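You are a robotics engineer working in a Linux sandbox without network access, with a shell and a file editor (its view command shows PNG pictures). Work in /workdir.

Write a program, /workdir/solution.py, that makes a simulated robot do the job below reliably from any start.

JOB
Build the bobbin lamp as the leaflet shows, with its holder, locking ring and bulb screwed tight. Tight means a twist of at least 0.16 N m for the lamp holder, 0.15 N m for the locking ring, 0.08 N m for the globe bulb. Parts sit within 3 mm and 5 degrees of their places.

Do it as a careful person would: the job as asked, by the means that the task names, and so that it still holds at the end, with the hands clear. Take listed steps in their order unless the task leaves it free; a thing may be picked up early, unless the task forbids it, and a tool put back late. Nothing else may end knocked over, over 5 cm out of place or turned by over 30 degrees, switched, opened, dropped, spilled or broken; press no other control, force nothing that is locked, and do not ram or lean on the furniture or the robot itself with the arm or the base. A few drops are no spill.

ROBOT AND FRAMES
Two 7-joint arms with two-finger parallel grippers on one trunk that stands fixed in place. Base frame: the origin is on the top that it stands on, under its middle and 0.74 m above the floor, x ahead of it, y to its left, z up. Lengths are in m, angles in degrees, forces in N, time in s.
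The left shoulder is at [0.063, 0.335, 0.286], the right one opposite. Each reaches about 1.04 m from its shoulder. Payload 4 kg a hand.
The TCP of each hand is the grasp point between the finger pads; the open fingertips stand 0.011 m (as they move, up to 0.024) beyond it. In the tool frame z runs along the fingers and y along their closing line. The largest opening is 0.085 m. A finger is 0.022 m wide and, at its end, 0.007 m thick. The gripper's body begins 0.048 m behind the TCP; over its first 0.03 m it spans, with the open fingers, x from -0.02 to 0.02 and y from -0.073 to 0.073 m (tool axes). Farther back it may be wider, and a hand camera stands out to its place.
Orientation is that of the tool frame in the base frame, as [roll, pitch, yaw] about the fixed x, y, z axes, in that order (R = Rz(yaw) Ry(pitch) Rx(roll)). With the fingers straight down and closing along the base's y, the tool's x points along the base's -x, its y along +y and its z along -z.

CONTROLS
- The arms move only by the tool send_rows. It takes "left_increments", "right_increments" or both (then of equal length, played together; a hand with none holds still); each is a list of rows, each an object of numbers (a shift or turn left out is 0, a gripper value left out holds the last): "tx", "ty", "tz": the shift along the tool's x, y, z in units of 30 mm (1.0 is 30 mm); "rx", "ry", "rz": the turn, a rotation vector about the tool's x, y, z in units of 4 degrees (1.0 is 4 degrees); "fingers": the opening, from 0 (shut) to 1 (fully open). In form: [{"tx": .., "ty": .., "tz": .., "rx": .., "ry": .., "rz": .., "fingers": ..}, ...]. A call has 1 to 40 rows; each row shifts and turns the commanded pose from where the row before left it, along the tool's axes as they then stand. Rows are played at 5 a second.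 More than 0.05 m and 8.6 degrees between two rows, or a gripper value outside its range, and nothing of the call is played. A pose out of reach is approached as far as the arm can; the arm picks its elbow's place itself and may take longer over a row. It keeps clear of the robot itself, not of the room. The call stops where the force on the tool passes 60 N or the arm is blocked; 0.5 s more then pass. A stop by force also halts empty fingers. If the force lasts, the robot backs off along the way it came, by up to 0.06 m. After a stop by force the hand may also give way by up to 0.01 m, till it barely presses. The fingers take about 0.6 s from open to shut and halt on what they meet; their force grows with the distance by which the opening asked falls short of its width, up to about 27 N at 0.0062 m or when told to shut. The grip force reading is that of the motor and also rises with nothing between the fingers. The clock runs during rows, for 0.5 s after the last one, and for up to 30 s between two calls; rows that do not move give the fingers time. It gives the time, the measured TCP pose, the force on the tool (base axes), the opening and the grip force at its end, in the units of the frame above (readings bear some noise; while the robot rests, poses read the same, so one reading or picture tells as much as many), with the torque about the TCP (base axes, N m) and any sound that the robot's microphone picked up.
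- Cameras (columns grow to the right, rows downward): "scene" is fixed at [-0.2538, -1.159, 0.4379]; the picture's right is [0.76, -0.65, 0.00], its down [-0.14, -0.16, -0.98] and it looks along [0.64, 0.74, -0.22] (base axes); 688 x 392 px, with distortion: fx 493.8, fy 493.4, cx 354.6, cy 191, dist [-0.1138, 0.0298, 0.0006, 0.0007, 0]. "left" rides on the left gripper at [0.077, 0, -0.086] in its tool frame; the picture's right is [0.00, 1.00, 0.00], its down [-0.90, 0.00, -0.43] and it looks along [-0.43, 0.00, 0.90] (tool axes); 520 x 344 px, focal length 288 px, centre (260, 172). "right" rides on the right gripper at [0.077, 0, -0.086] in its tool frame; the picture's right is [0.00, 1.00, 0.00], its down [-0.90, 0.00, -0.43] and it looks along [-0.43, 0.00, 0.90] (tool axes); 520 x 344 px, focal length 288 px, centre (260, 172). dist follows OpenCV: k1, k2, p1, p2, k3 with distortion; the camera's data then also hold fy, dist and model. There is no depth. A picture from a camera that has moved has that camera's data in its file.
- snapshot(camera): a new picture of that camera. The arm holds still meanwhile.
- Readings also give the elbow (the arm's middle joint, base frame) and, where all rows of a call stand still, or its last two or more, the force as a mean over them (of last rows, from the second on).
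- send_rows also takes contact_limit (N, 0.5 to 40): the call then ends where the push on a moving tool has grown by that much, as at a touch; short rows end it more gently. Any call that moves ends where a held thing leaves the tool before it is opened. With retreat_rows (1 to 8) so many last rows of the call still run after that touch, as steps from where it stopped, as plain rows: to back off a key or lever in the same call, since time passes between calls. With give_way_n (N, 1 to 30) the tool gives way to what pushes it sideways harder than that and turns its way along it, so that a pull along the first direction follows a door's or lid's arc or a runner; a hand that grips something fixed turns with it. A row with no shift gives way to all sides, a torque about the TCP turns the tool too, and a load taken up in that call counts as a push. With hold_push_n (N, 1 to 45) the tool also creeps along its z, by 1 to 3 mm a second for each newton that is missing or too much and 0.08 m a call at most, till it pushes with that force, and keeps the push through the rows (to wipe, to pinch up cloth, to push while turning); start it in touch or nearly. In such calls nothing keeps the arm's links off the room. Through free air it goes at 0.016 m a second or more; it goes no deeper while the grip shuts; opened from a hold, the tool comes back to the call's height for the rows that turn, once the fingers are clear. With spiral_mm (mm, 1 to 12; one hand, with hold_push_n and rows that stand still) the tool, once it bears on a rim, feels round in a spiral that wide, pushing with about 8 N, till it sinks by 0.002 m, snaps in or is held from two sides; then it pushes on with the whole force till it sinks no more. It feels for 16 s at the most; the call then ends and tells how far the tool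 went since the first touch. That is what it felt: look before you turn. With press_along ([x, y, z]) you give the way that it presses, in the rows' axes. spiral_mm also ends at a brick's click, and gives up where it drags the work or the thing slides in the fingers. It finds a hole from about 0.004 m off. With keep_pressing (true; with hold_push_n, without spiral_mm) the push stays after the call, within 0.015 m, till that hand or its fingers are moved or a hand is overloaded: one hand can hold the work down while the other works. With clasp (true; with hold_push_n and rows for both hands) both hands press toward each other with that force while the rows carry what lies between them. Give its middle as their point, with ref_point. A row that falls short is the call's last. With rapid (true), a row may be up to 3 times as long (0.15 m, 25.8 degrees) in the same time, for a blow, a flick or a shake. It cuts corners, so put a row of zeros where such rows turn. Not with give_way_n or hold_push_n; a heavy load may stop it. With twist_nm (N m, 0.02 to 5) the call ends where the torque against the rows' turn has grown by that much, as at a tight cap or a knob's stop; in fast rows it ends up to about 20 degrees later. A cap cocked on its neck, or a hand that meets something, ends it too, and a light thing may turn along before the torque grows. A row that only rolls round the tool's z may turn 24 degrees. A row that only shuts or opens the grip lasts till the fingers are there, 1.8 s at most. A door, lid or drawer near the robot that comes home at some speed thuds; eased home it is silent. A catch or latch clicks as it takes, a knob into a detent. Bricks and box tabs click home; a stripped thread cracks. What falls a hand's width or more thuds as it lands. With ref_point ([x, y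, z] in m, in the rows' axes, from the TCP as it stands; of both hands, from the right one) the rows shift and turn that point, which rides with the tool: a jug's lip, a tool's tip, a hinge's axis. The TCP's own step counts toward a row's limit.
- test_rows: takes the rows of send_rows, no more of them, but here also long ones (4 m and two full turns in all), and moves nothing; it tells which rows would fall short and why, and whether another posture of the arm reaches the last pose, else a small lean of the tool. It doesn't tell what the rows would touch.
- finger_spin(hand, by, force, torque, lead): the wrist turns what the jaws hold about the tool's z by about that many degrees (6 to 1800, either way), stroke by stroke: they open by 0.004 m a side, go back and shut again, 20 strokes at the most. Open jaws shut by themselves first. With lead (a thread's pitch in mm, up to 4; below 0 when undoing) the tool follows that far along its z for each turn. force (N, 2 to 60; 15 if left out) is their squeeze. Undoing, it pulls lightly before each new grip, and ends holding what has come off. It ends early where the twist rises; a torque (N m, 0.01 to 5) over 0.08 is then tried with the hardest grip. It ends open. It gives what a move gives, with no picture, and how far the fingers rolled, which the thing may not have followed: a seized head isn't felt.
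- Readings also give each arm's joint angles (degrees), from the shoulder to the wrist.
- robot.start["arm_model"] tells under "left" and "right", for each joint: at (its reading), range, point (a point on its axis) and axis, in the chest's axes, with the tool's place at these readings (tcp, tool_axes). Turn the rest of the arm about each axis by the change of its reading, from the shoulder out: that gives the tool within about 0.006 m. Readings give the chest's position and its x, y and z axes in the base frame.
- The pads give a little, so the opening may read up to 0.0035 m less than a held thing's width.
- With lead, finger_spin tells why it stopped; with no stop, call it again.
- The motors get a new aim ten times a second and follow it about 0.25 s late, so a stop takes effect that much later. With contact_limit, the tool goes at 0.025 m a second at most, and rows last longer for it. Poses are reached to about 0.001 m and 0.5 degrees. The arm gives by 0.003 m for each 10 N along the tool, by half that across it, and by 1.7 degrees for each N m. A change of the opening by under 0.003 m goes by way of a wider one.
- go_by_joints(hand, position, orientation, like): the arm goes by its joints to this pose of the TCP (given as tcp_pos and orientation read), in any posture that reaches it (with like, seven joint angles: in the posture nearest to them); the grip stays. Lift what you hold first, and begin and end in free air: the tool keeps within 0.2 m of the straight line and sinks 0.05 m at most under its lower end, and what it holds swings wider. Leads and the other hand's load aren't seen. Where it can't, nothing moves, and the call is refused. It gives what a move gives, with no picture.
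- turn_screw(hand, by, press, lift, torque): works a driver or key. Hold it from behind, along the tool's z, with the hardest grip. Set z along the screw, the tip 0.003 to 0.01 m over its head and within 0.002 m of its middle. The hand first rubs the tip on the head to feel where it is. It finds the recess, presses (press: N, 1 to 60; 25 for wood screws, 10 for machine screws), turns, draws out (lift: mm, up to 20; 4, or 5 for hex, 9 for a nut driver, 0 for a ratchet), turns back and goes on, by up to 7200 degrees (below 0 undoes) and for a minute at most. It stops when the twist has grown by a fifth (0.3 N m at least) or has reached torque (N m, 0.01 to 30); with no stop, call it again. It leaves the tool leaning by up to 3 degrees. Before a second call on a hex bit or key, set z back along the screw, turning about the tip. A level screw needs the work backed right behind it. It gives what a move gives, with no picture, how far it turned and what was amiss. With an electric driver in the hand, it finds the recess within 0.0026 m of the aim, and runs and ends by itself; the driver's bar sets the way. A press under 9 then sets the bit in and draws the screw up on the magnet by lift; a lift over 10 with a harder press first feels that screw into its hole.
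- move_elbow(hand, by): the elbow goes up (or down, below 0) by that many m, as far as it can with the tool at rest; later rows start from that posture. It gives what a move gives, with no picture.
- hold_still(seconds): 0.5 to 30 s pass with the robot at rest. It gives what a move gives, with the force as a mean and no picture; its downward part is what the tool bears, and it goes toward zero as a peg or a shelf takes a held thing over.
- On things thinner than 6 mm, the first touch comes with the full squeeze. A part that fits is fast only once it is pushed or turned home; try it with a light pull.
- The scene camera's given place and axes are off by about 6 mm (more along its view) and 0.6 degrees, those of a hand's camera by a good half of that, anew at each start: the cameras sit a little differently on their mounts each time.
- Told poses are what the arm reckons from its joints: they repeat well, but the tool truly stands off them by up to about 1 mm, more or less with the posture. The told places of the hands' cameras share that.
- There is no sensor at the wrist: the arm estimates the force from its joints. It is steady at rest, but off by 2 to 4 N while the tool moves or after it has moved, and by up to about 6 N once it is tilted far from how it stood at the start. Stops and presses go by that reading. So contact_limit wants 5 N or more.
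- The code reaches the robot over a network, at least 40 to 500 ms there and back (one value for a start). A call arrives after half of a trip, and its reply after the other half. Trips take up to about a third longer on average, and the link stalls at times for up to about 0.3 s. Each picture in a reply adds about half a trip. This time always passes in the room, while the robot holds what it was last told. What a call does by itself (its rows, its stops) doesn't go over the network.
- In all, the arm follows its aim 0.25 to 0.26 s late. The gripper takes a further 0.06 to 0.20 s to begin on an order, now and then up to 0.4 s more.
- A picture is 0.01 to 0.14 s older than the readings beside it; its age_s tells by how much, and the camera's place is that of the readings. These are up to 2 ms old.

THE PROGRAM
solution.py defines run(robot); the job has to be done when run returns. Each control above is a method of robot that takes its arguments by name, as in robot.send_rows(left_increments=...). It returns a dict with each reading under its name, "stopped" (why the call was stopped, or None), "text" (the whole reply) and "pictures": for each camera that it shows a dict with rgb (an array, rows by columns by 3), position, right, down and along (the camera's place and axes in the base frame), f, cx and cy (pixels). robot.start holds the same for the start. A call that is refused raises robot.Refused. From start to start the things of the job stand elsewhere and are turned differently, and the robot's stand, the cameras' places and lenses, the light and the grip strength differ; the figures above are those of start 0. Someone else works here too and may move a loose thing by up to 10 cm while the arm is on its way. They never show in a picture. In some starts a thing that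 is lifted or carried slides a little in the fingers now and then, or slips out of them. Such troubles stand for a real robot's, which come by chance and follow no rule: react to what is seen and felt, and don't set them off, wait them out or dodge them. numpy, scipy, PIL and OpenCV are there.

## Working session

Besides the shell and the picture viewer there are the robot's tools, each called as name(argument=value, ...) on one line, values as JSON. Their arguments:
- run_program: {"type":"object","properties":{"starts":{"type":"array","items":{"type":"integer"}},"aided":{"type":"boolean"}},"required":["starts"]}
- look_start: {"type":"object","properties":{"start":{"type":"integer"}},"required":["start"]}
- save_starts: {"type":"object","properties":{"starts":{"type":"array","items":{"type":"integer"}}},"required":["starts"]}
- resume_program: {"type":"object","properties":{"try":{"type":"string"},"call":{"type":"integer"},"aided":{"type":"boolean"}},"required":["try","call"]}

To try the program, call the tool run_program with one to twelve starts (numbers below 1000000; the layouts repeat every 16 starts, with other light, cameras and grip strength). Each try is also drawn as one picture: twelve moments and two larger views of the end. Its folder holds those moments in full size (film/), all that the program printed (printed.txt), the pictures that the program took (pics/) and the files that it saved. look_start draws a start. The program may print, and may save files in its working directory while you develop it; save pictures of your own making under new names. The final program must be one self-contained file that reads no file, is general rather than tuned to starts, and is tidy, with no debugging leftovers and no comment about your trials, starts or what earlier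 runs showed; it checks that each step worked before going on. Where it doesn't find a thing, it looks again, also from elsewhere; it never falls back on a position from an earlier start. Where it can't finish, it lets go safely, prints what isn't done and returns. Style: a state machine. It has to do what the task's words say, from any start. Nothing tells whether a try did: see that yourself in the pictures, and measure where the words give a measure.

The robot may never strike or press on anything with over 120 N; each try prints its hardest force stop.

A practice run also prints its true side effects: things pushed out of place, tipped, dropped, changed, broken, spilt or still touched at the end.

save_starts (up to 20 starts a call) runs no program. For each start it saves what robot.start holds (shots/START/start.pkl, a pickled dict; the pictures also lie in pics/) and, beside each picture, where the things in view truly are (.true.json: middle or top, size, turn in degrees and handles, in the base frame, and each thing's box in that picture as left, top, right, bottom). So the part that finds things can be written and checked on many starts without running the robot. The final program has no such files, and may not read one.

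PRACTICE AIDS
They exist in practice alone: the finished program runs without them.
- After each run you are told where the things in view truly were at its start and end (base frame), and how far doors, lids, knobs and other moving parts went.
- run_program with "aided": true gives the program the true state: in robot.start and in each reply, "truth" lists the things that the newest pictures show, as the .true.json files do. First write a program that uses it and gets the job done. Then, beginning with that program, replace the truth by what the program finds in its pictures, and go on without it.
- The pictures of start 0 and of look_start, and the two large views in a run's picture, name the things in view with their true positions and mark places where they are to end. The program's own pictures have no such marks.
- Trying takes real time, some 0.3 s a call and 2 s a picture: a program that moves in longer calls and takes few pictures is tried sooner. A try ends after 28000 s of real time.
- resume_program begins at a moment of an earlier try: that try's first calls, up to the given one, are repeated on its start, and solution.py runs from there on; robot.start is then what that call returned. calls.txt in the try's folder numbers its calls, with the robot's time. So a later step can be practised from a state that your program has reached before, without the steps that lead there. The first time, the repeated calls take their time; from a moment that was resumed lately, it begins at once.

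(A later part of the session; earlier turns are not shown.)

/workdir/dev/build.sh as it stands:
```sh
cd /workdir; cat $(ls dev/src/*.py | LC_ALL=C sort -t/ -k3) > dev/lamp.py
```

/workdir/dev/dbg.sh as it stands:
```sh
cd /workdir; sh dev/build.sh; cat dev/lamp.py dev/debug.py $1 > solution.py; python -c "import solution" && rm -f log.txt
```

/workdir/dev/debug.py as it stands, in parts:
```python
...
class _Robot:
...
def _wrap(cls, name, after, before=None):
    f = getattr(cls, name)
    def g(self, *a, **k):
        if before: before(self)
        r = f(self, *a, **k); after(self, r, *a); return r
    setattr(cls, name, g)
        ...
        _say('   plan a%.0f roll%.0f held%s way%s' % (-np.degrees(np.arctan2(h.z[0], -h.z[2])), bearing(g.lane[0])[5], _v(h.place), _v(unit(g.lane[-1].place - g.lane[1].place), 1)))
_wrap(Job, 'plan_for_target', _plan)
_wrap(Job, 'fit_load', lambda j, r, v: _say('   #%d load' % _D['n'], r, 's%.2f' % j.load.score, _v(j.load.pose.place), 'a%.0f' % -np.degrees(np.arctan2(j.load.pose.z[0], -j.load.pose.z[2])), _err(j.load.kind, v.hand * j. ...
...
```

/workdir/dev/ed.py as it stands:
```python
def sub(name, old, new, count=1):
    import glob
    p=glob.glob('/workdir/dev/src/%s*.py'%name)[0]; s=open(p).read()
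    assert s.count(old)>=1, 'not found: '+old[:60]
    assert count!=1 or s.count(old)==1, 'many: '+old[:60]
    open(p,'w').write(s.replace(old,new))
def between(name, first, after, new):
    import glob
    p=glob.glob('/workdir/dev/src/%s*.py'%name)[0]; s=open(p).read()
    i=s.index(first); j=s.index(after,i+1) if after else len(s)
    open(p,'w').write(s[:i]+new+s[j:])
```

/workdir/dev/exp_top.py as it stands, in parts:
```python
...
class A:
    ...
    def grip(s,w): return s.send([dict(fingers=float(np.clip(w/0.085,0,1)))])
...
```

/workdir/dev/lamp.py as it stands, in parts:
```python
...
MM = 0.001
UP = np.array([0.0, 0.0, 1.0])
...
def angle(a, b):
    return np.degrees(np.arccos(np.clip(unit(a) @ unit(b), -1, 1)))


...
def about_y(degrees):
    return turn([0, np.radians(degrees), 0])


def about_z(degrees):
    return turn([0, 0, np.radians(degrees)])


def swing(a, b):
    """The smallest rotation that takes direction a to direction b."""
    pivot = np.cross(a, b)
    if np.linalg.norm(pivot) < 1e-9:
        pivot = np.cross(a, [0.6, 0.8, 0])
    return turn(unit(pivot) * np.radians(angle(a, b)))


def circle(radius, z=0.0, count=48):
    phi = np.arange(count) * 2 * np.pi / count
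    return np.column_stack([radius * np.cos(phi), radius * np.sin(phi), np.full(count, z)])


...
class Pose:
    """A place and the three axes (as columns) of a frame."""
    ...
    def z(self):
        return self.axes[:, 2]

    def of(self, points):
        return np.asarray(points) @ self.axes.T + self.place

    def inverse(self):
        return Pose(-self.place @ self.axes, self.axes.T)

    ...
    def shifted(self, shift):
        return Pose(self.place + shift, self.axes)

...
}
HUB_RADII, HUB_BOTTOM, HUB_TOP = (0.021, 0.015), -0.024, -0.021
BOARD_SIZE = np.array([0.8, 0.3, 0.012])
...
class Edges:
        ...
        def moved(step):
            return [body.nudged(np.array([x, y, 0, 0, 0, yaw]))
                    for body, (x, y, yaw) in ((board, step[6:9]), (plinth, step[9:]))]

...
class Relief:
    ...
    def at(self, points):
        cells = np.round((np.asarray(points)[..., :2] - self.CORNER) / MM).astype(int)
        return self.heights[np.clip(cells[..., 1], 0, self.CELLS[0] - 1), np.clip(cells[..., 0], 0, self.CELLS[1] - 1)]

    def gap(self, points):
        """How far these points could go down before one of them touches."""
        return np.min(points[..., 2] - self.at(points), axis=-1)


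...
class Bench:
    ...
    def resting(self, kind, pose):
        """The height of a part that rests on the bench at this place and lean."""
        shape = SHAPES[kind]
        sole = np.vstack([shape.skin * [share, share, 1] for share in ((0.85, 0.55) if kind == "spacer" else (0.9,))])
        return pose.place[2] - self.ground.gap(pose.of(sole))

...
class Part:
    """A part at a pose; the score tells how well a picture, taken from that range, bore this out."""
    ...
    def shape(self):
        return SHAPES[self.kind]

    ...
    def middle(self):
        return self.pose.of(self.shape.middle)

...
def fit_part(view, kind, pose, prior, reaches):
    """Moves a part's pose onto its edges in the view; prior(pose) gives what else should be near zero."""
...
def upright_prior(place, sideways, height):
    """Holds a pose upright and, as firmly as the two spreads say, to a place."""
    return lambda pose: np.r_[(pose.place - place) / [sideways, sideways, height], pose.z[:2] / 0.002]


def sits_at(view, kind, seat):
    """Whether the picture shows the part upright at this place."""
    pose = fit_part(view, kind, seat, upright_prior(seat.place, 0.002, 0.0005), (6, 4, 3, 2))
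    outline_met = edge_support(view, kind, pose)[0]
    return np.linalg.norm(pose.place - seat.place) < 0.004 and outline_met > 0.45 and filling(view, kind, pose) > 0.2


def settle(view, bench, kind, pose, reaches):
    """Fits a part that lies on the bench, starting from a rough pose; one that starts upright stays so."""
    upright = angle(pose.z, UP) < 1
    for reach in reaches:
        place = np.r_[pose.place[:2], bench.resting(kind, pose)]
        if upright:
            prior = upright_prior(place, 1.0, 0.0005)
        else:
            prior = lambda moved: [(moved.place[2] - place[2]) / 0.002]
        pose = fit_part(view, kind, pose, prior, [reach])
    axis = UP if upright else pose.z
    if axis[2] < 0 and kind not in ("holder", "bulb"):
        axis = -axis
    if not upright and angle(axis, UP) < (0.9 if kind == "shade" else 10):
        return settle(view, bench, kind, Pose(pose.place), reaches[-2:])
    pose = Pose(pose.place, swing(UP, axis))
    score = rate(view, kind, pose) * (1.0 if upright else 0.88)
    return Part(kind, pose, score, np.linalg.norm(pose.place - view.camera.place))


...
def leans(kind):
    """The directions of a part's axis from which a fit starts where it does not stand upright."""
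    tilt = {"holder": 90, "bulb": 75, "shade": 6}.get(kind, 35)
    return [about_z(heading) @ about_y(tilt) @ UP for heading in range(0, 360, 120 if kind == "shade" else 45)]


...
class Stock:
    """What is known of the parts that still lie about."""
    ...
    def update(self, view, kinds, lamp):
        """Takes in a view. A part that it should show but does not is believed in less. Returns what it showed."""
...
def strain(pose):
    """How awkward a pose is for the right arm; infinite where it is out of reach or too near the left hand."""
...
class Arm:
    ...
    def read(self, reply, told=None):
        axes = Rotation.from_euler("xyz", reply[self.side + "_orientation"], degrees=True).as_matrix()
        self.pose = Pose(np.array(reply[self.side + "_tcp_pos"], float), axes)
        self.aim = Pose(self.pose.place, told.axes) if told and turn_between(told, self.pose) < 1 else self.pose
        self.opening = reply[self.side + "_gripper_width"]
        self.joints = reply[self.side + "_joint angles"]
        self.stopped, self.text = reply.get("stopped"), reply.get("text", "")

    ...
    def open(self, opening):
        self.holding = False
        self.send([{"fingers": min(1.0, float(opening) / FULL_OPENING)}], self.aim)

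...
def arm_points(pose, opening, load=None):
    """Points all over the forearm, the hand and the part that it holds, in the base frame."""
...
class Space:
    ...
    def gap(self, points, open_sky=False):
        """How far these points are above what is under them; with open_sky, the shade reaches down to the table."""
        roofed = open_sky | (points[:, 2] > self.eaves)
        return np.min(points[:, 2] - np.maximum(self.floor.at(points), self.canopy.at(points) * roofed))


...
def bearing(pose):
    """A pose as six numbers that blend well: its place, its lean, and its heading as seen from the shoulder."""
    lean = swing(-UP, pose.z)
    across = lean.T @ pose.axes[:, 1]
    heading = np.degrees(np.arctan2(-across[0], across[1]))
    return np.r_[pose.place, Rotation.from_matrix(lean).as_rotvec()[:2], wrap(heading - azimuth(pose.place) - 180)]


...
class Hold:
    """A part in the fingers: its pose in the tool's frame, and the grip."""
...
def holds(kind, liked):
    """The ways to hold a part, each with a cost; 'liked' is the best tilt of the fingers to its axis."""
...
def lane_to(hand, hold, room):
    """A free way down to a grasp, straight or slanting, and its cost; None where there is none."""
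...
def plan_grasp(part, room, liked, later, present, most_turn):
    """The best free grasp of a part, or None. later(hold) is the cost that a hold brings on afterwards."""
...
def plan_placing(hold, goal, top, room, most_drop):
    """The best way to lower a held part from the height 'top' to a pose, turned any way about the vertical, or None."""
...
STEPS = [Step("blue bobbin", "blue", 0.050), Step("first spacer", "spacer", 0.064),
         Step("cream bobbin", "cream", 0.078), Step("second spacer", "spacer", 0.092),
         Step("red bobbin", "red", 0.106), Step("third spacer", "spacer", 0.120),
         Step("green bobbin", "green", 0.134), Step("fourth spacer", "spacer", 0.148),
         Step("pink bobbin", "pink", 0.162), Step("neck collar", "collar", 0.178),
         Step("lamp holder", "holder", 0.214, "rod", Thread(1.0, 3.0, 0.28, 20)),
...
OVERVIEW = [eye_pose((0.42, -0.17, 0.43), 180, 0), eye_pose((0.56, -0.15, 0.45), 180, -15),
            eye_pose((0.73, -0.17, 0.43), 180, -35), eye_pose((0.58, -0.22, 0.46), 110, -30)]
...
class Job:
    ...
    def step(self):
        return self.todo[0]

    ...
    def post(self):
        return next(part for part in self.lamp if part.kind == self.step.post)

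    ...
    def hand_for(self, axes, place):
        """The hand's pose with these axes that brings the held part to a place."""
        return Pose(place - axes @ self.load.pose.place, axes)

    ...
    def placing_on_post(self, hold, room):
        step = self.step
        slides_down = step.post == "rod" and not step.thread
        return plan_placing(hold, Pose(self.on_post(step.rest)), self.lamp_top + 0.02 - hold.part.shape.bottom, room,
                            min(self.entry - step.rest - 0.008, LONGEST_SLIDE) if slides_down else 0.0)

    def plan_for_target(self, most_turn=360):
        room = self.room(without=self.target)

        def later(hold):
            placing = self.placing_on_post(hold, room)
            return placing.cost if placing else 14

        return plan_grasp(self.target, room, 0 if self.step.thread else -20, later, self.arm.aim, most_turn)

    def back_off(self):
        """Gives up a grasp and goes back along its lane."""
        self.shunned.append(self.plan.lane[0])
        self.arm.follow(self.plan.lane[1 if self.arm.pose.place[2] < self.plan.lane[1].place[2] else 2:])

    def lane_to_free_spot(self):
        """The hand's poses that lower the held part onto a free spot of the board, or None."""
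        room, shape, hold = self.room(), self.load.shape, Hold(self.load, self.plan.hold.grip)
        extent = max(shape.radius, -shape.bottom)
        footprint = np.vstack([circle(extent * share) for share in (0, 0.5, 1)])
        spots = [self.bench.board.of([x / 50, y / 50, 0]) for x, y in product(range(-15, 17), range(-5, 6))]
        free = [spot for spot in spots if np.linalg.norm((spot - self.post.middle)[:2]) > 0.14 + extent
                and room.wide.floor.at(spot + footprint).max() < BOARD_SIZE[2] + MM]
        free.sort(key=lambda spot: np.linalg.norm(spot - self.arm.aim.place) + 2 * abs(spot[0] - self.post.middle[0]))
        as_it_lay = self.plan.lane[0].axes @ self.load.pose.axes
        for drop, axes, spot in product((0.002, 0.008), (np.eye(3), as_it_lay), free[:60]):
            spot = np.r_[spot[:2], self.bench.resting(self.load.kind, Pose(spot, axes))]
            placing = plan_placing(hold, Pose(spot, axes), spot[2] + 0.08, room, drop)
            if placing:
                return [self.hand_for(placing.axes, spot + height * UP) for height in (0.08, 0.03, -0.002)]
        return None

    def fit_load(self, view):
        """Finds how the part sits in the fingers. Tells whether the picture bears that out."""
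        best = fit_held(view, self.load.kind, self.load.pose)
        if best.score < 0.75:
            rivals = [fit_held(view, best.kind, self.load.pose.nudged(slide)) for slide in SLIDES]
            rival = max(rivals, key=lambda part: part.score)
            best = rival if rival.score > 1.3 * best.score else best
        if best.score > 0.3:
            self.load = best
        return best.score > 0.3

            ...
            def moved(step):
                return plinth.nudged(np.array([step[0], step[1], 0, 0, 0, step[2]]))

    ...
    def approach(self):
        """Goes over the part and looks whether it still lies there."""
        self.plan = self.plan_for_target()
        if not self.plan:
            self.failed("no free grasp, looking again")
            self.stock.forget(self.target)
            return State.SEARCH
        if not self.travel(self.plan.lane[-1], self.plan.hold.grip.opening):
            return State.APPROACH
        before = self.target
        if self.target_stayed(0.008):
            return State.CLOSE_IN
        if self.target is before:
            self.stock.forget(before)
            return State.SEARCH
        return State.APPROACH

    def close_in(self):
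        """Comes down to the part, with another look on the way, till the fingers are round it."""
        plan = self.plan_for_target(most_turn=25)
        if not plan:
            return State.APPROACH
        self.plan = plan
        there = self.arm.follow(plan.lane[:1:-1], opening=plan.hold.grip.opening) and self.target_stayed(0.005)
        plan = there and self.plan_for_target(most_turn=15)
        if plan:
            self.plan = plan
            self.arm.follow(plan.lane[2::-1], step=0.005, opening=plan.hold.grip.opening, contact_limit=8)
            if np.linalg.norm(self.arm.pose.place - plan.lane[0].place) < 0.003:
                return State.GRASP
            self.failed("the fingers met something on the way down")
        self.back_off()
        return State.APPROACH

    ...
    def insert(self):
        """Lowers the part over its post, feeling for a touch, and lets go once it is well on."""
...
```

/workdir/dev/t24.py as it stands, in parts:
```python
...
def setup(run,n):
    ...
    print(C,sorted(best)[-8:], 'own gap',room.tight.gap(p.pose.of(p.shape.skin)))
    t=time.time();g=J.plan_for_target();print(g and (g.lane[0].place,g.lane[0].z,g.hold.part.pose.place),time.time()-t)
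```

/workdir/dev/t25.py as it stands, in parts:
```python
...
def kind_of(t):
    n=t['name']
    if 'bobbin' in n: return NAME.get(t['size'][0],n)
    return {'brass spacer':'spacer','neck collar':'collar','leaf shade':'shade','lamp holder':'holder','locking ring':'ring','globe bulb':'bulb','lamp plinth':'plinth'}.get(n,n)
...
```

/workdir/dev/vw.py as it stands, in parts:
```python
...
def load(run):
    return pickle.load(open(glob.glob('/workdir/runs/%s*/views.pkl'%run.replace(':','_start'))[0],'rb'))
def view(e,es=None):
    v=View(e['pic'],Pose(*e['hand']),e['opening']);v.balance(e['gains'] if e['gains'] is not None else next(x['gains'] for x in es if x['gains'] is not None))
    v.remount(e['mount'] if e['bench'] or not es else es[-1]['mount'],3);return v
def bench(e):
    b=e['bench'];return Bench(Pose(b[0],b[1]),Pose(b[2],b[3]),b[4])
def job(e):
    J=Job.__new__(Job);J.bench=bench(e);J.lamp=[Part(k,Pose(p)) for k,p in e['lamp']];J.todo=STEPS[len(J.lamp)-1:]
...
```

```bash
cd /workdir && sed -n '/CHOOSE holder/,/SCREW holder/p' runs/031_start237/log.txt | cut -c1-200; python - <<'E'
import sys; sys.path.insert(0,'dev')
from ed import *
sub('f_parts','''        if upright:
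            prior = upright_prior(place, 1.0, 0.0005)
        else:
            prior = lambda moved: [(moved.place[2] - place[2]) / 0.002]
        pose = fit_part(view, kind, pose, prior, [reach])
''','''        prior = upright_prior(place, 1.0, 0.0005) if upright else leaning_prior(kind, place[2])
        pose = fit_part(view, kind, pose, prior, [reach])
''')
sub('f_parts','''def sits_at(''','''def leaning_prior(kind, height):
    """Holds a pose to a height and, for the bulb, to the tilt at which it lies on globe and cap."""
    stiffness = 1 / 0.02 if kind == "bulb" else 0.0
    return lambda pose: [(pose.place[2] - height) / 0.002, stiffness * (pose.z[2] - np.cos(np.radians(BULB_LYING)))]


def sits_at(''')
sub('f_parts','"bulb": 75,','"bulb": BULB_LYING,')
sub('b1_kit','HUB_RADII, HUB_BOTTOM','BULB_LYING = 73  # degrees from upright\nHUB_RADII, HUB_BOTTOM')
E
sh dev/build.sh; cat > dev/t30.py <<'E'
from t25 import *
for run in ('031:252','026:51','026:55'):
    for e in load(run):
        T=[t for t in e['truth'] or [] if kind_of(t)=='bulb' and t['tilt']>20]
        if e['load'] or not T: continue
        v=view(e);J=job(e);S=Stock(J.bench);ps=S.update(v,['bulb'],J.lamp)
        if not ps: print(run,e['n'],e['state'],'none');continue
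        p=ps[0];print(run,e['n'],e['state'],'s%.2f'%p.score,((p.pose.of([0,0,-.015])-T[0]['centre'])*1e3).round(1),round(angle(p.pose.z,UP)),T[0]['tilt'],round(np.degrees(np.arctan2(p.pose.z[1],p.pose.z[0]))))
E
python dev/t30.py
```

```text
  402 CHOOSE holder #200 
  402 APPROACH holder #200 
  402    plan a90 roll-122 held(-4.5,0.0,16.3) way(0.0,0.0,1.0)
  410    #202 seen True (524,45,19) s0.70 err(-0.4,1.6,-0.3) tilt 102/102
  410 CLOSE_IN holder #202 q3=26
  413    #204 seen True (524,45,19) s0.68 err(-0.5,2.0,-0.2) tilt 102/102
  416 GRASP holder #205 q3=24
  419    shut w38.1 off (-0.1,0.2,-0.5)
  422 CARRY holder #209 q3=24
  428    #211 load True s0.66 (-2.0,0.7,14.5) a91 err(-0.7,-0.1,0.8) tilt 1/1 w38.1
  428    post (579.2,-149.1) err(0.2,0.9)
  428 INSERT holder #211 
  431    #213 bring (-0.0,0.5,-0.1) to 226.0 F (-0.6,3.0,2.5)
  434    #214 send_rows (580.0,-163.0,220.0) F (-0.9,2.7,3.1) w38.1 q (-18,63,-5,86,-75,96,-32) stopped in row 9: TOUCH 
  434    #214 bring (0.1,-0.4,4.3) to 218.0 F (-0.9,2.7,3.1)
  438    #215 send_rows (579.3,-165.8,213.7) F (-0.9,2.1,2.2) w38.1 q (-19,63,-5,85,-74,96,-31) the right tool went since the first touch: [-0.0006, -0.0026, -0.0064] stopped in row 3: it sank and bea
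  438    open at (-0.6,-3.2,215.9) F (-0.9,2.1,2.2)
  439 SCREW holder #216 
031:252 270 close_in none
031:252 273 approach s0.68 [-0.7  0.   1.3] 73 73 -154
031:252 275 close_in s0.69 [-0.9  0.1  1.2] 73 73 -154
031:252 277 grasp none
031:252 286 search s0.69 [-0.3 -0.4  0.5] 73 73 -155
031:252 288 approach s0.69 [-0.3 -0.3  1.1] 73 73 -155
031:252 290 close_in s0.68 [-0.1  0.1  1.6] 73 73 -155
031:252 292 grasp none
031:252 301 search s0.69 [-0.6 -0.1  0.4] 73 73 -156
031:252 303 approach s0.69 [-0.5  0.1  1.1] 73 73 -156
031:252 305 close_in s0.69 [-0.5  0.3  1.3] 73 73 -156
031:252 307 grasp none
031:252 316 search s0.70 [-0.1 -0.   0.2] 73 73 -156
031:252 318 approach s0.69 [-0.2 -0.1  1.4] 73 73 -156
031:252 320 close_in s0.69 [-0.1  0.1  1.2] 73 73 -156
031:252 322 grasp none
031:252 331 search s0.69 [-0.1  0.1  0.3] 73 73 -142
031:252 333 approach s0.69 [-0.2  0.1  0.7] 73 73 -142
031:252 335 close_in s0.69 [-0.1  0.3  1.1] 73 73 -142
031:252 337 grasp s0.46 [-0.1 -0.   0.9] 73 73 -142
026:51 315 search s0.43 [0.6 0.6 5.6] 73 73 126
026:51 317 approach s0.68 [-1.1 -0.3  4.1] 73 73 126
026:51 319 close_in s0.69 [-0.3 -0.2  2.2] 73 73 126
026:51 321 grasp none
026:55 366 search s0.50 [ -3.7   1.2 -10.8] 73 114 -116
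026:55 368 search s0.68 [-0.9 -0.3 -9.8] 73 114 -127
026:55 370 search s0.68 [ -0.9  -0.3 -10. ] 73 114 -127
026:55 372 search s0.68 [-0.9 -0.4 -9.9] 73 114 -127
026:55 374 search s0.69 [ -0.8  -0.6 -10.1] 73 114 -128
026:55 376 search s0.68 [-0.9 -0.2 -9.9] 73 114 -127
026:55 378 search s0.68 [ -0.8  -0.5 -10. ] 73 114 -127
026:55 380 search s0.68 [ -1.   -0.6 -10. ] 73 114 -126
026:55 382 search s0.68 [ -0.9  -0.4 -10.2] 73 114 -127
026:55 384 search s0.68 [ -1.   -0.5 -10.1] 73 114 -128
```

```bash
cd /workdir && python - <<'E'
import sys; sys.path.insert(0,'dev')
from ed import *
between('i_job','    def plan_for_target','    def back_off','''    def plan_to_take(self, part, most_turn=360):
        """The best grasp of a part, above all one in which it can go on its post; None where none is free."""
        room = self.room(without=part)

        def later(hold):
            placing = self.placing_on_post(hold, room)
            return placing.cost if placing else 14

        return plan_grasp(part, room, 0 if self.step.thread else -20, later, self.arm.aim, most_turn)

''')
sub('i_job','self.plan_for_target()','self.plan_to_take(self.target)')
sub('i_job','self.plan_for_target(most_turn','self.plan_to_take(self.target, most_turn',0)
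between('i_job','    def lane_to_free_spot','    def fit_load','''    def free_spots(self, room, extent):
        """Free spots on the board for a part of this extent, well spread, the handiest first."""
        footprint = np.vstack([circle(extent * share) for share in (0, 0.5, 1)])
        grid = [self.bench.board.of([x / 50, y / 50, 0]) for x, y in product(range(-15, 17), range(-5, 6))]
        grid.sort(key=lambda spot: np.linalg.norm(spot - self.arm.aim.place) + 2 * abs(spot[0] - self.post.middle[0]))
        spots = []
        for spot in grid:
            if (np.linalg.norm((spot - self.post.middle)[:2]) > 0.14 + extent
                    and room.wide.floor.at(spot + footprint).max() < BOARD_SIZE[2] + MM
                    and all(np.linalg.norm(spot - other) > 0.05 for other in spots)):
                spots.append(spot)
        return spots

    def lane_to_free_spot(self):
        """The hand's poses that lower the held part to where it can best be taken anew, or None."""
        room, load = self.room(), self.load
        spots = self.free_spots(room, max(load.shape.radius, -load.shape.bottom))
        as_it_lay, lanes = self.plan.lane[0].axes @ load.pose.axes, []
        for drop, axes, spot in product((0.002, 0.008), (np.eye(3), as_it_lay), spots):
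            spot = np.r_[spot[:2], self.bench.resting(load.kind, Pose(spot, axes))]
            placing = plan_placing(Hold(load, self.plan.hold.grip), Pose(spot, axes), spot[2] + 0.08, room, drop)
            if placing:
                lanes.append([self.hand_for(placing.axes, spot + height * UP) for height in (0.08, 0.03, -0.002)])
                anew = self.plan_to_take(Part(load.kind, Pose(spot, placing.axes @ load.pose.axes)))
                if anew and self.placing_on_post(anew.hold, room):
                    return lanes[-1]
        return lanes[0] if lanes else None

''')
p='dev/debug.py';s=open(p).read().replace("_wrap(Job, 'plan_for_target', _plan)","_wrap(Job, 'plan_to_take', _plan)");open(p,'w').write(s)
p='dev/t24.py';s=open(p).read().replace("J.plan_for_target()","J.plan_to_take(J.target)");open(p,'w').write(s)
E
sh dev/build.sh; cat > dev/t31.py <<'E'
# lying bulb / holder anywhere: can it be taken, and placed at once or after one set-down?
from t24 import *
kd=sys.argv[1];rng=np.random.default_rng(int(sys.argv[2]))
J=setup('031:252',268 if kd!='holder' else 268)
if kd=='holder': J.lamp=J.lamp[:11];J.todo=STEPS[10:]
if kd=='ring': J.lamp=J.lamp[:13];J.todo=STEPS[12:]
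C=Counter();T=0
for i in range(int(sys.argv[3])):
    xy=rng.uniform([.2,-.36],[.95,0.0]);h=rng.uniform(0,360)
    if abs(xy-[.58,-.151]).max()<.09: continue
    ax=swing(UP,about_z(h)@about_y(float(sys.argv[4]))@UP);P=Pose(np.r_[xy,0],ax);P.place[2]=J.bench.resting(kd,P)
    J.load=None;J.stock.parts=[];J.arm.aim=OVERVIEW[1];p=Part(kd,P);t=time.time();g=J.plan_to_take(p)
    a=lambda g:round(-np.degrees(np.arctan2(g.hold.part.pose.z[0],-g.hold.part.pose.z[2])))
    if not g: r='none'
    elif J.placing_on_post(g.hold,J.room()): r='direct'
    else:
        J.plan=g;J.load=g.hold.part;J.arm.aim=g.lane[-1];lane=J.lane_to_free_spot()
        if not lane: r='nospot'
        else:
            g2=J.plan_to_take(Part(kd,(lane[-1]*J.load.pose).shifted(.002*UP)));r='staged' if g2 and J.placing_on_post(g2.hold,J.room()) else 'stuck'
    C[r]+=1;T=max(T,time.time()-t)
    if r not in('direct','staged'): print(r,xy.round(3),round(h),g and a(g))
print(kd,C,'max t',round(T))
E
(python dev/t31.py bulb 0 90 73 > /tmp/a.txt 2>&1 &  (python dev/t31.py holder 0 50 102;python dev/t31.py bulb 1 120 0;python dev/t31.py ring 1 120 0) > /tmp/b.txt 2>&1; wait); cat /tmp/a.txt /tmp/b.txt
```

```text
none [ 0.901 -0.066] 1 None
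none [ 0.896 -0.012] 5 None
none [ 0.567 -0.008] 279 None
none [ 0.919 -0.027] 269 None
none [ 0.934 -0.148] 115 None
none [ 0.676 -0.181] 59 None
none [ 0.946 -0.079] 175 None
bulb Counter({'direct': 48, 'staged': 24, 'none': 7}) max t 2
none [ 0.901 -0.066] 1 None
none [ 0.899 -0.319] 262 None
none [ 0.896 -0.012] 5 None
none [ 0.848 -0.007] 345 None
holder Counter({'direct': 37, 'none': 4, 'staged': 1}) max t 2
bulb Counter({'direct': 108}) max t 1
none [ 0.929 -0.081] 285 None
none [ 0.57 -0.01] 103 None
none [ 0.879 -0.354] 109 None
none [ 0.916 -0.073] 242 None
none [ 0.674 -0.138] 12 None
ring Counter({'direct': 87, 'staged': 16, 'none': 5}) max t 2
```

```bash
cd /workdir && cat > dev/t32.py <<'E'
from t24 import *
def why(J,p):
    room=J.room(without=p);C=Counter();best=[];nol=[]
    turned=[p.pose*Pose(np.zeros(3),about_z(h)) for h in range(0,360,10)]
    for hold,cost in holds(p.kind,0):
        for hand in (q*hold.part.pose.inverse() for q in turned):
            if hand.z[2]>=-.4: continue
            if strain(hand)==np.inf: C['strain']+=1;continue
            g=room.tight.gap(arm_points(hand,hold.grip.width));h=hold.part.pose;a=round(-np.degrees(np.arctan2(h.z[0],-h.z[2])));best.append((round(float(g)*1e3,1),a))
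            if g<.0008: C['gap']+=1;continue
            l=lane_to(hand,hold,room);C['lane' if not l else 'ok']+=1
            if not l: nol.append((a,round(bearing(hand)[5])))
    return dict(C),sorted(set(best))[-5:],sorted(set(nol))[:14]
if __name__=='__main__':
    J=setup('031:252',268);J.lamp=J.lamp[:13];J.todo=STEPS[12:];J.stock.parts=[]
    for xy in ((.929,-.081),(.916,-.073),(.57,-.01),(.674,-.138),(.879,-.354)):
        P=Pose(np.r_[xy,0]);P.place[2]=J.bench.resting('ring',P);print(xy,P.place[2].round(4),*why(J,Part('ring',P)))
E
python dev/t32.py
```

```text
(0.929, -0.081) 0.018 {'strain': 2484, 'gap': 180} [(-2.4, -50), (-1.9, -60), (-1.7, -50), (-0.1, -60), (0.7, -60)] []
(0.916, -0.073) 0.018 {'strain': 2483, 'gap': 181} [(-2.7, -60), (-2.7, -50), (-1.9, -60), (-0.1, -60), (0.7, -60)] []
(0.57, -0.01) 0.006 {'strain': 1114, 'gap': 1546, 'lane': 4} [(-1.1, -20), (-0.0, -20), (0.4, -20), (1.0, -20), (1.4, -20)] [(-20, -132), (-20, -122), (-20, -112)]
(0.674, -0.138) 0.018 {'strain': 1264, 'gap': 1400} [(-2.0, 20), (-1.6, 20), (-1.5, 20), (-0.6, 20), (-0.1, 20)] []
(0.879, -0.354) 0.006 {'strain': 2260, 'gap': 404} [(-5.1, 40), (-4.4, -50), (-4.2, -40), (-4.2, 40), (-3.7, -60)] []
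```

```bash
cd /workdir && ls dev dev/src && wc -l dev/src/*.py && cat dev/build.sh dev/dbg.sh && ls runs 2>/dev/null | tail -5; ls
```

```text
dev:
base0.py
base1.py
build.sh
cstat.py
data.py
dbg.sh
debug.py
drops.py
ed.py
exp_top.py
inject.py
ins.py
lamp.py
lamp_025.py
lamp_026.py
last.py
mkres.py
mont.py
odd.py
proto.py
src
t1.py
t10.py
t11.py
t12.py
t13.py
t14.py
t15.py
t16.py
t17.py
t18.py
t19.py
t2.py
t20.py
t21.py
t22.py
t23.py
t24.py
t25.py
t26.py
t27.py
t28.py
t29.py
t3.py
t30.py
t31.py
t32.py
t4.py
t5.py
t6.py
t7.py
t8.py
t9.py
tl.py
vw.py
x1.py

dev/src:
a_core.py
b1_kit.py
b2_hand.py
c_view.py
d_bench.py
e_scene.py
f_parts.py
g_arm.py
h_plan.py
i_job.py
   92 dev/src/a_core.py
   55 dev/src/b1_kit.py
   22 dev/src/b2_hand.py
  176 dev/src/c_view.py
  118 dev/src/d_bench.py
  106 dev/src/e_scene.py
  297 dev/src/f_parts.py
  125 dev/src/g_arm.py
  249 dev/src/h_plan.py
  546 dev/src/i_job.py
 1786 total
cd /workdir; cat $(ls dev/src/*.py | LC_ALL=C sort -t/ -k3) > dev/lamp.py
cd /workdir; sh dev/build.sh; cat dev/lamp.py dev/debug.py $1 > solution.py; python -c "import solution" && rm -f log.txt
031_start255
031_start259
031_start266
031_start52
031_start54
dev
pics
runs
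shots
solution.py
start0
```

```bash
cd /workdir && cat dev/src/a_core.py dev/src/b1_kit.py dev/src/b2_hand.py
```

```text
"""Builds the bobbin lamp with the right arm, guided by the camera on its hand."""
import re
from collections import Counter
from contextlib import suppress
from copy import copy
from dataclasses import dataclass, field, replace
from enum import Enum
from functools import lru_cache
from itertools import product

import cv2
import numpy as np
from scipy.spatial.transform import Rotation

MM = 0.001
UP = np.array([0.0, 0.0, 1.0])


# ---------------------------------------------------------------- geometry

def unit(vector):
    return np.asarray(vector, float) / np.linalg.norm(vector)


def wrap(degrees):
    return (degrees + 180) % 360 - 180


def angle(a, b):
    return np.degrees(np.arccos(np.clip(unit(a) @ unit(b), -1, 1)))


def turn(vector):
    """The matrix of a rotation vector in radians."""
    return cv2.Rodrigues(np.asarray(vector, float))[0]


def about_y(degrees):
    return turn([0, np.radians(degrees), 0])


def about_z(degrees):
    return turn([0, 0, np.radians(degrees)])


def swing(a, b):
    """The smallest rotation that takes direction a to direction b."""
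    pivot = np.cross(a, b)
    if np.linalg.norm(pivot) < 1e-9:
        pivot = np.cross(a, [0.6, 0.8, 0])
    return turn(unit(pivot) * np.radians(angle(a, b)))


def circle(radius, z=0.0, count=48):
    phi = np.arange(count) * 2 * np.pi / count
    return np.column_stack([radius * np.cos(phi), radius * np.sin(phi), np.full(count, z)])


def box_corners(low, high):
    return np.stack(np.meshgrid(*zip(low, high)), -1).reshape(-1, 3).astype(float)


@dataclass
class Pose:
    """A place and the three axes (as columns) of a frame."""
    place: np.ndarray
    axes: np.ndarray = field(default_factory=lambda: np.eye(3))

    @property
    def z(self):
        return self.axes[:, 2]

    def of(self, points):
        return np.asarray(points) @ self.axes.T + self.place

    def inverse(self):
        return Pose(-self.place @ self.axes, self.axes.T)

    def __mul__(self, other):
        return Pose(self.of(other.place), self.axes @ other.axes)

    def shifted(self, shift):
        return Pose(self.place + shift, self.axes)

    def nudged(self, step):
        """Shifted by step[:3] and turned about its own place by step[3:]."""
        return Pose(self.place + step[:3], turn(step[3:]) @ self.axes)


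def turn_between(a, b):
    """The angle between two poses, in degrees."""
    return np.degrees(np.arccos(np.clip((np.sum(a.axes * b.axes) - 1) / 2, -1, 1)))


# ---------------------------------------------------------------- the kit

class Shape:
    """A solid of revolution about z.

    Its pieces are convex: a tone and corners (radius, z) in mm. Its bores are (radius, z, facing):
    the rim of a narrow hole in the end that faces up (1) or down (-1). A window is the radius of a
    hole that is wide enough to look through.
    """

    def __init__(self, pieces, bores=(), window=0):
        self.tones = [tone for tone, _ in pieces]
        self.pieces = [np.vstack([circle(r * MM, z * MM) for r, z in corners]) for _, corners in pieces]
        self.bores = [(r * MM, z * MM, facing) for r, z, facing in bores]
        self.window = window * MM
        self.skin = np.vstack(self.pieces)
        self.radius = self.skin[:, 0].max()
        self.bottom, self.top = self.skin[:, 2].min(), self.skin[:, 2].max()
        main = np.vstack([piece for piece, tone in zip(self.pieces, self.tones) if tone == self.tones[0]])
        self.middle = UP * (main[:, 2].min() + main[:, 2].max()) / 2


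def washer(tone, upper_corners, bore, window=0):
    top = max(z for _, z in upper_corners)
    corners = upper_corners + [(r, -z) for r, z in upper_corners]
    return Shape([(tone, corners)], [(bore, top, 1), (bore, -top, -1)], window)


def bobbin(tone, radius):
    return washer(tone, [(radius, 3.3), (radius - 2.8, 7.7), (radius - 7.5, 10)], 5.9)


GLOBE = [(22.5 * np.cos(a), 22.5 * np.sin(a)) for a in np.radians(np.arange(-30, 90, 10))]
SHAPES = {
    "blue": bobbin("blue", 27),
    "cream": bobbin("cream", 25),
    "red": bobbin("red", 23),
    "green": bobbin("green", 21),
    "pink": bobbin("pink", 19),
    "spacer": washer("brass", [(14, 3.2), (13.2, 4)], 5.7, window=5.6),
    "collar": washer("black", [(11, 5.2), (10.2, 6)], 5.7),
    "ring": washer("black", [(21, 5), (20, 6)], 14.6, window=14.3),
    "holder": Shape([("white", [(14, 3), (14, 28), (13, 29)]), ("white", [(11, -16), (19, -12), (19, 3)]),
                     ("brass", [(10, -29), (11, -28), (11, -16)])], [(7.6, 29, 1), (5.5, -29, -1)]),
    "bulb": Shape([("white", GLOBE + [(7.2, -33.5)]), (None, [(7, -33.5), (7, -51), (5.5, -52.5)])]),
    "shade": Shape([("orange", [(85, -50.5), (85, 50.5)])], window=83),
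    "rod": Shape([("brass", [(5, -20), (5, -1), (4, 0)]), (None, [(5, -154), (5, -20)])]),
}
BULB_LYING = 73  # degrees from upright
HUB_RADII, HUB_BOTTOM, HUB_TOP = (0.021, 0.015), -0.024, -0.021
BOARD_SIZE = np.array([0.8, 0.3, 0.012])
PLINTH_WIDTH, PLINTH_TOP = 0.12, 0.040
ROD_RADIUS, ROD_TOP = 0.005, 0.194


# ---------------------------------------------------------------- the hand

FULL_OPENING = 0.085
CAMERA_AT = np.array([0.077, 0.0, -0.087])
CAMERA_LOOK = unit([-0.43, 0.0, 0.903])


def fingertip(opening):
    """How far the fingertips stand beyond the TCP."""
    return np.sqrt(0.0571 ** 2 - (min(opening, FULL_OPENING) / 2 - 0.0049) ** 2) - 0.032


def finger_blocks(opening):
    """The fingers and their links as convex blocks: (half width along x, corners in y and z)."""
    y, tip = opening / 2, fingertip(opening)
    pad = [(y, tip), (y + 0.007, tip), (y + 0.014, tip - 0.034), (y + 0.014, tip - 0.04), (y, tip - 0.04)]
    links = [(y + 0.002, tip - 0.041), (y + 0.014, tip - 0.036), (y + 0.031, tip - 0.048),
             (0.073, -0.072), (0.073, -0.095), (0.0, -0.095), (0.0, -0.066)]
    return [(half, np.array(corners) * [side, 1])
            for side in (1, -1) for half, corners in ((0.011, pad), (0.02, links))]
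```

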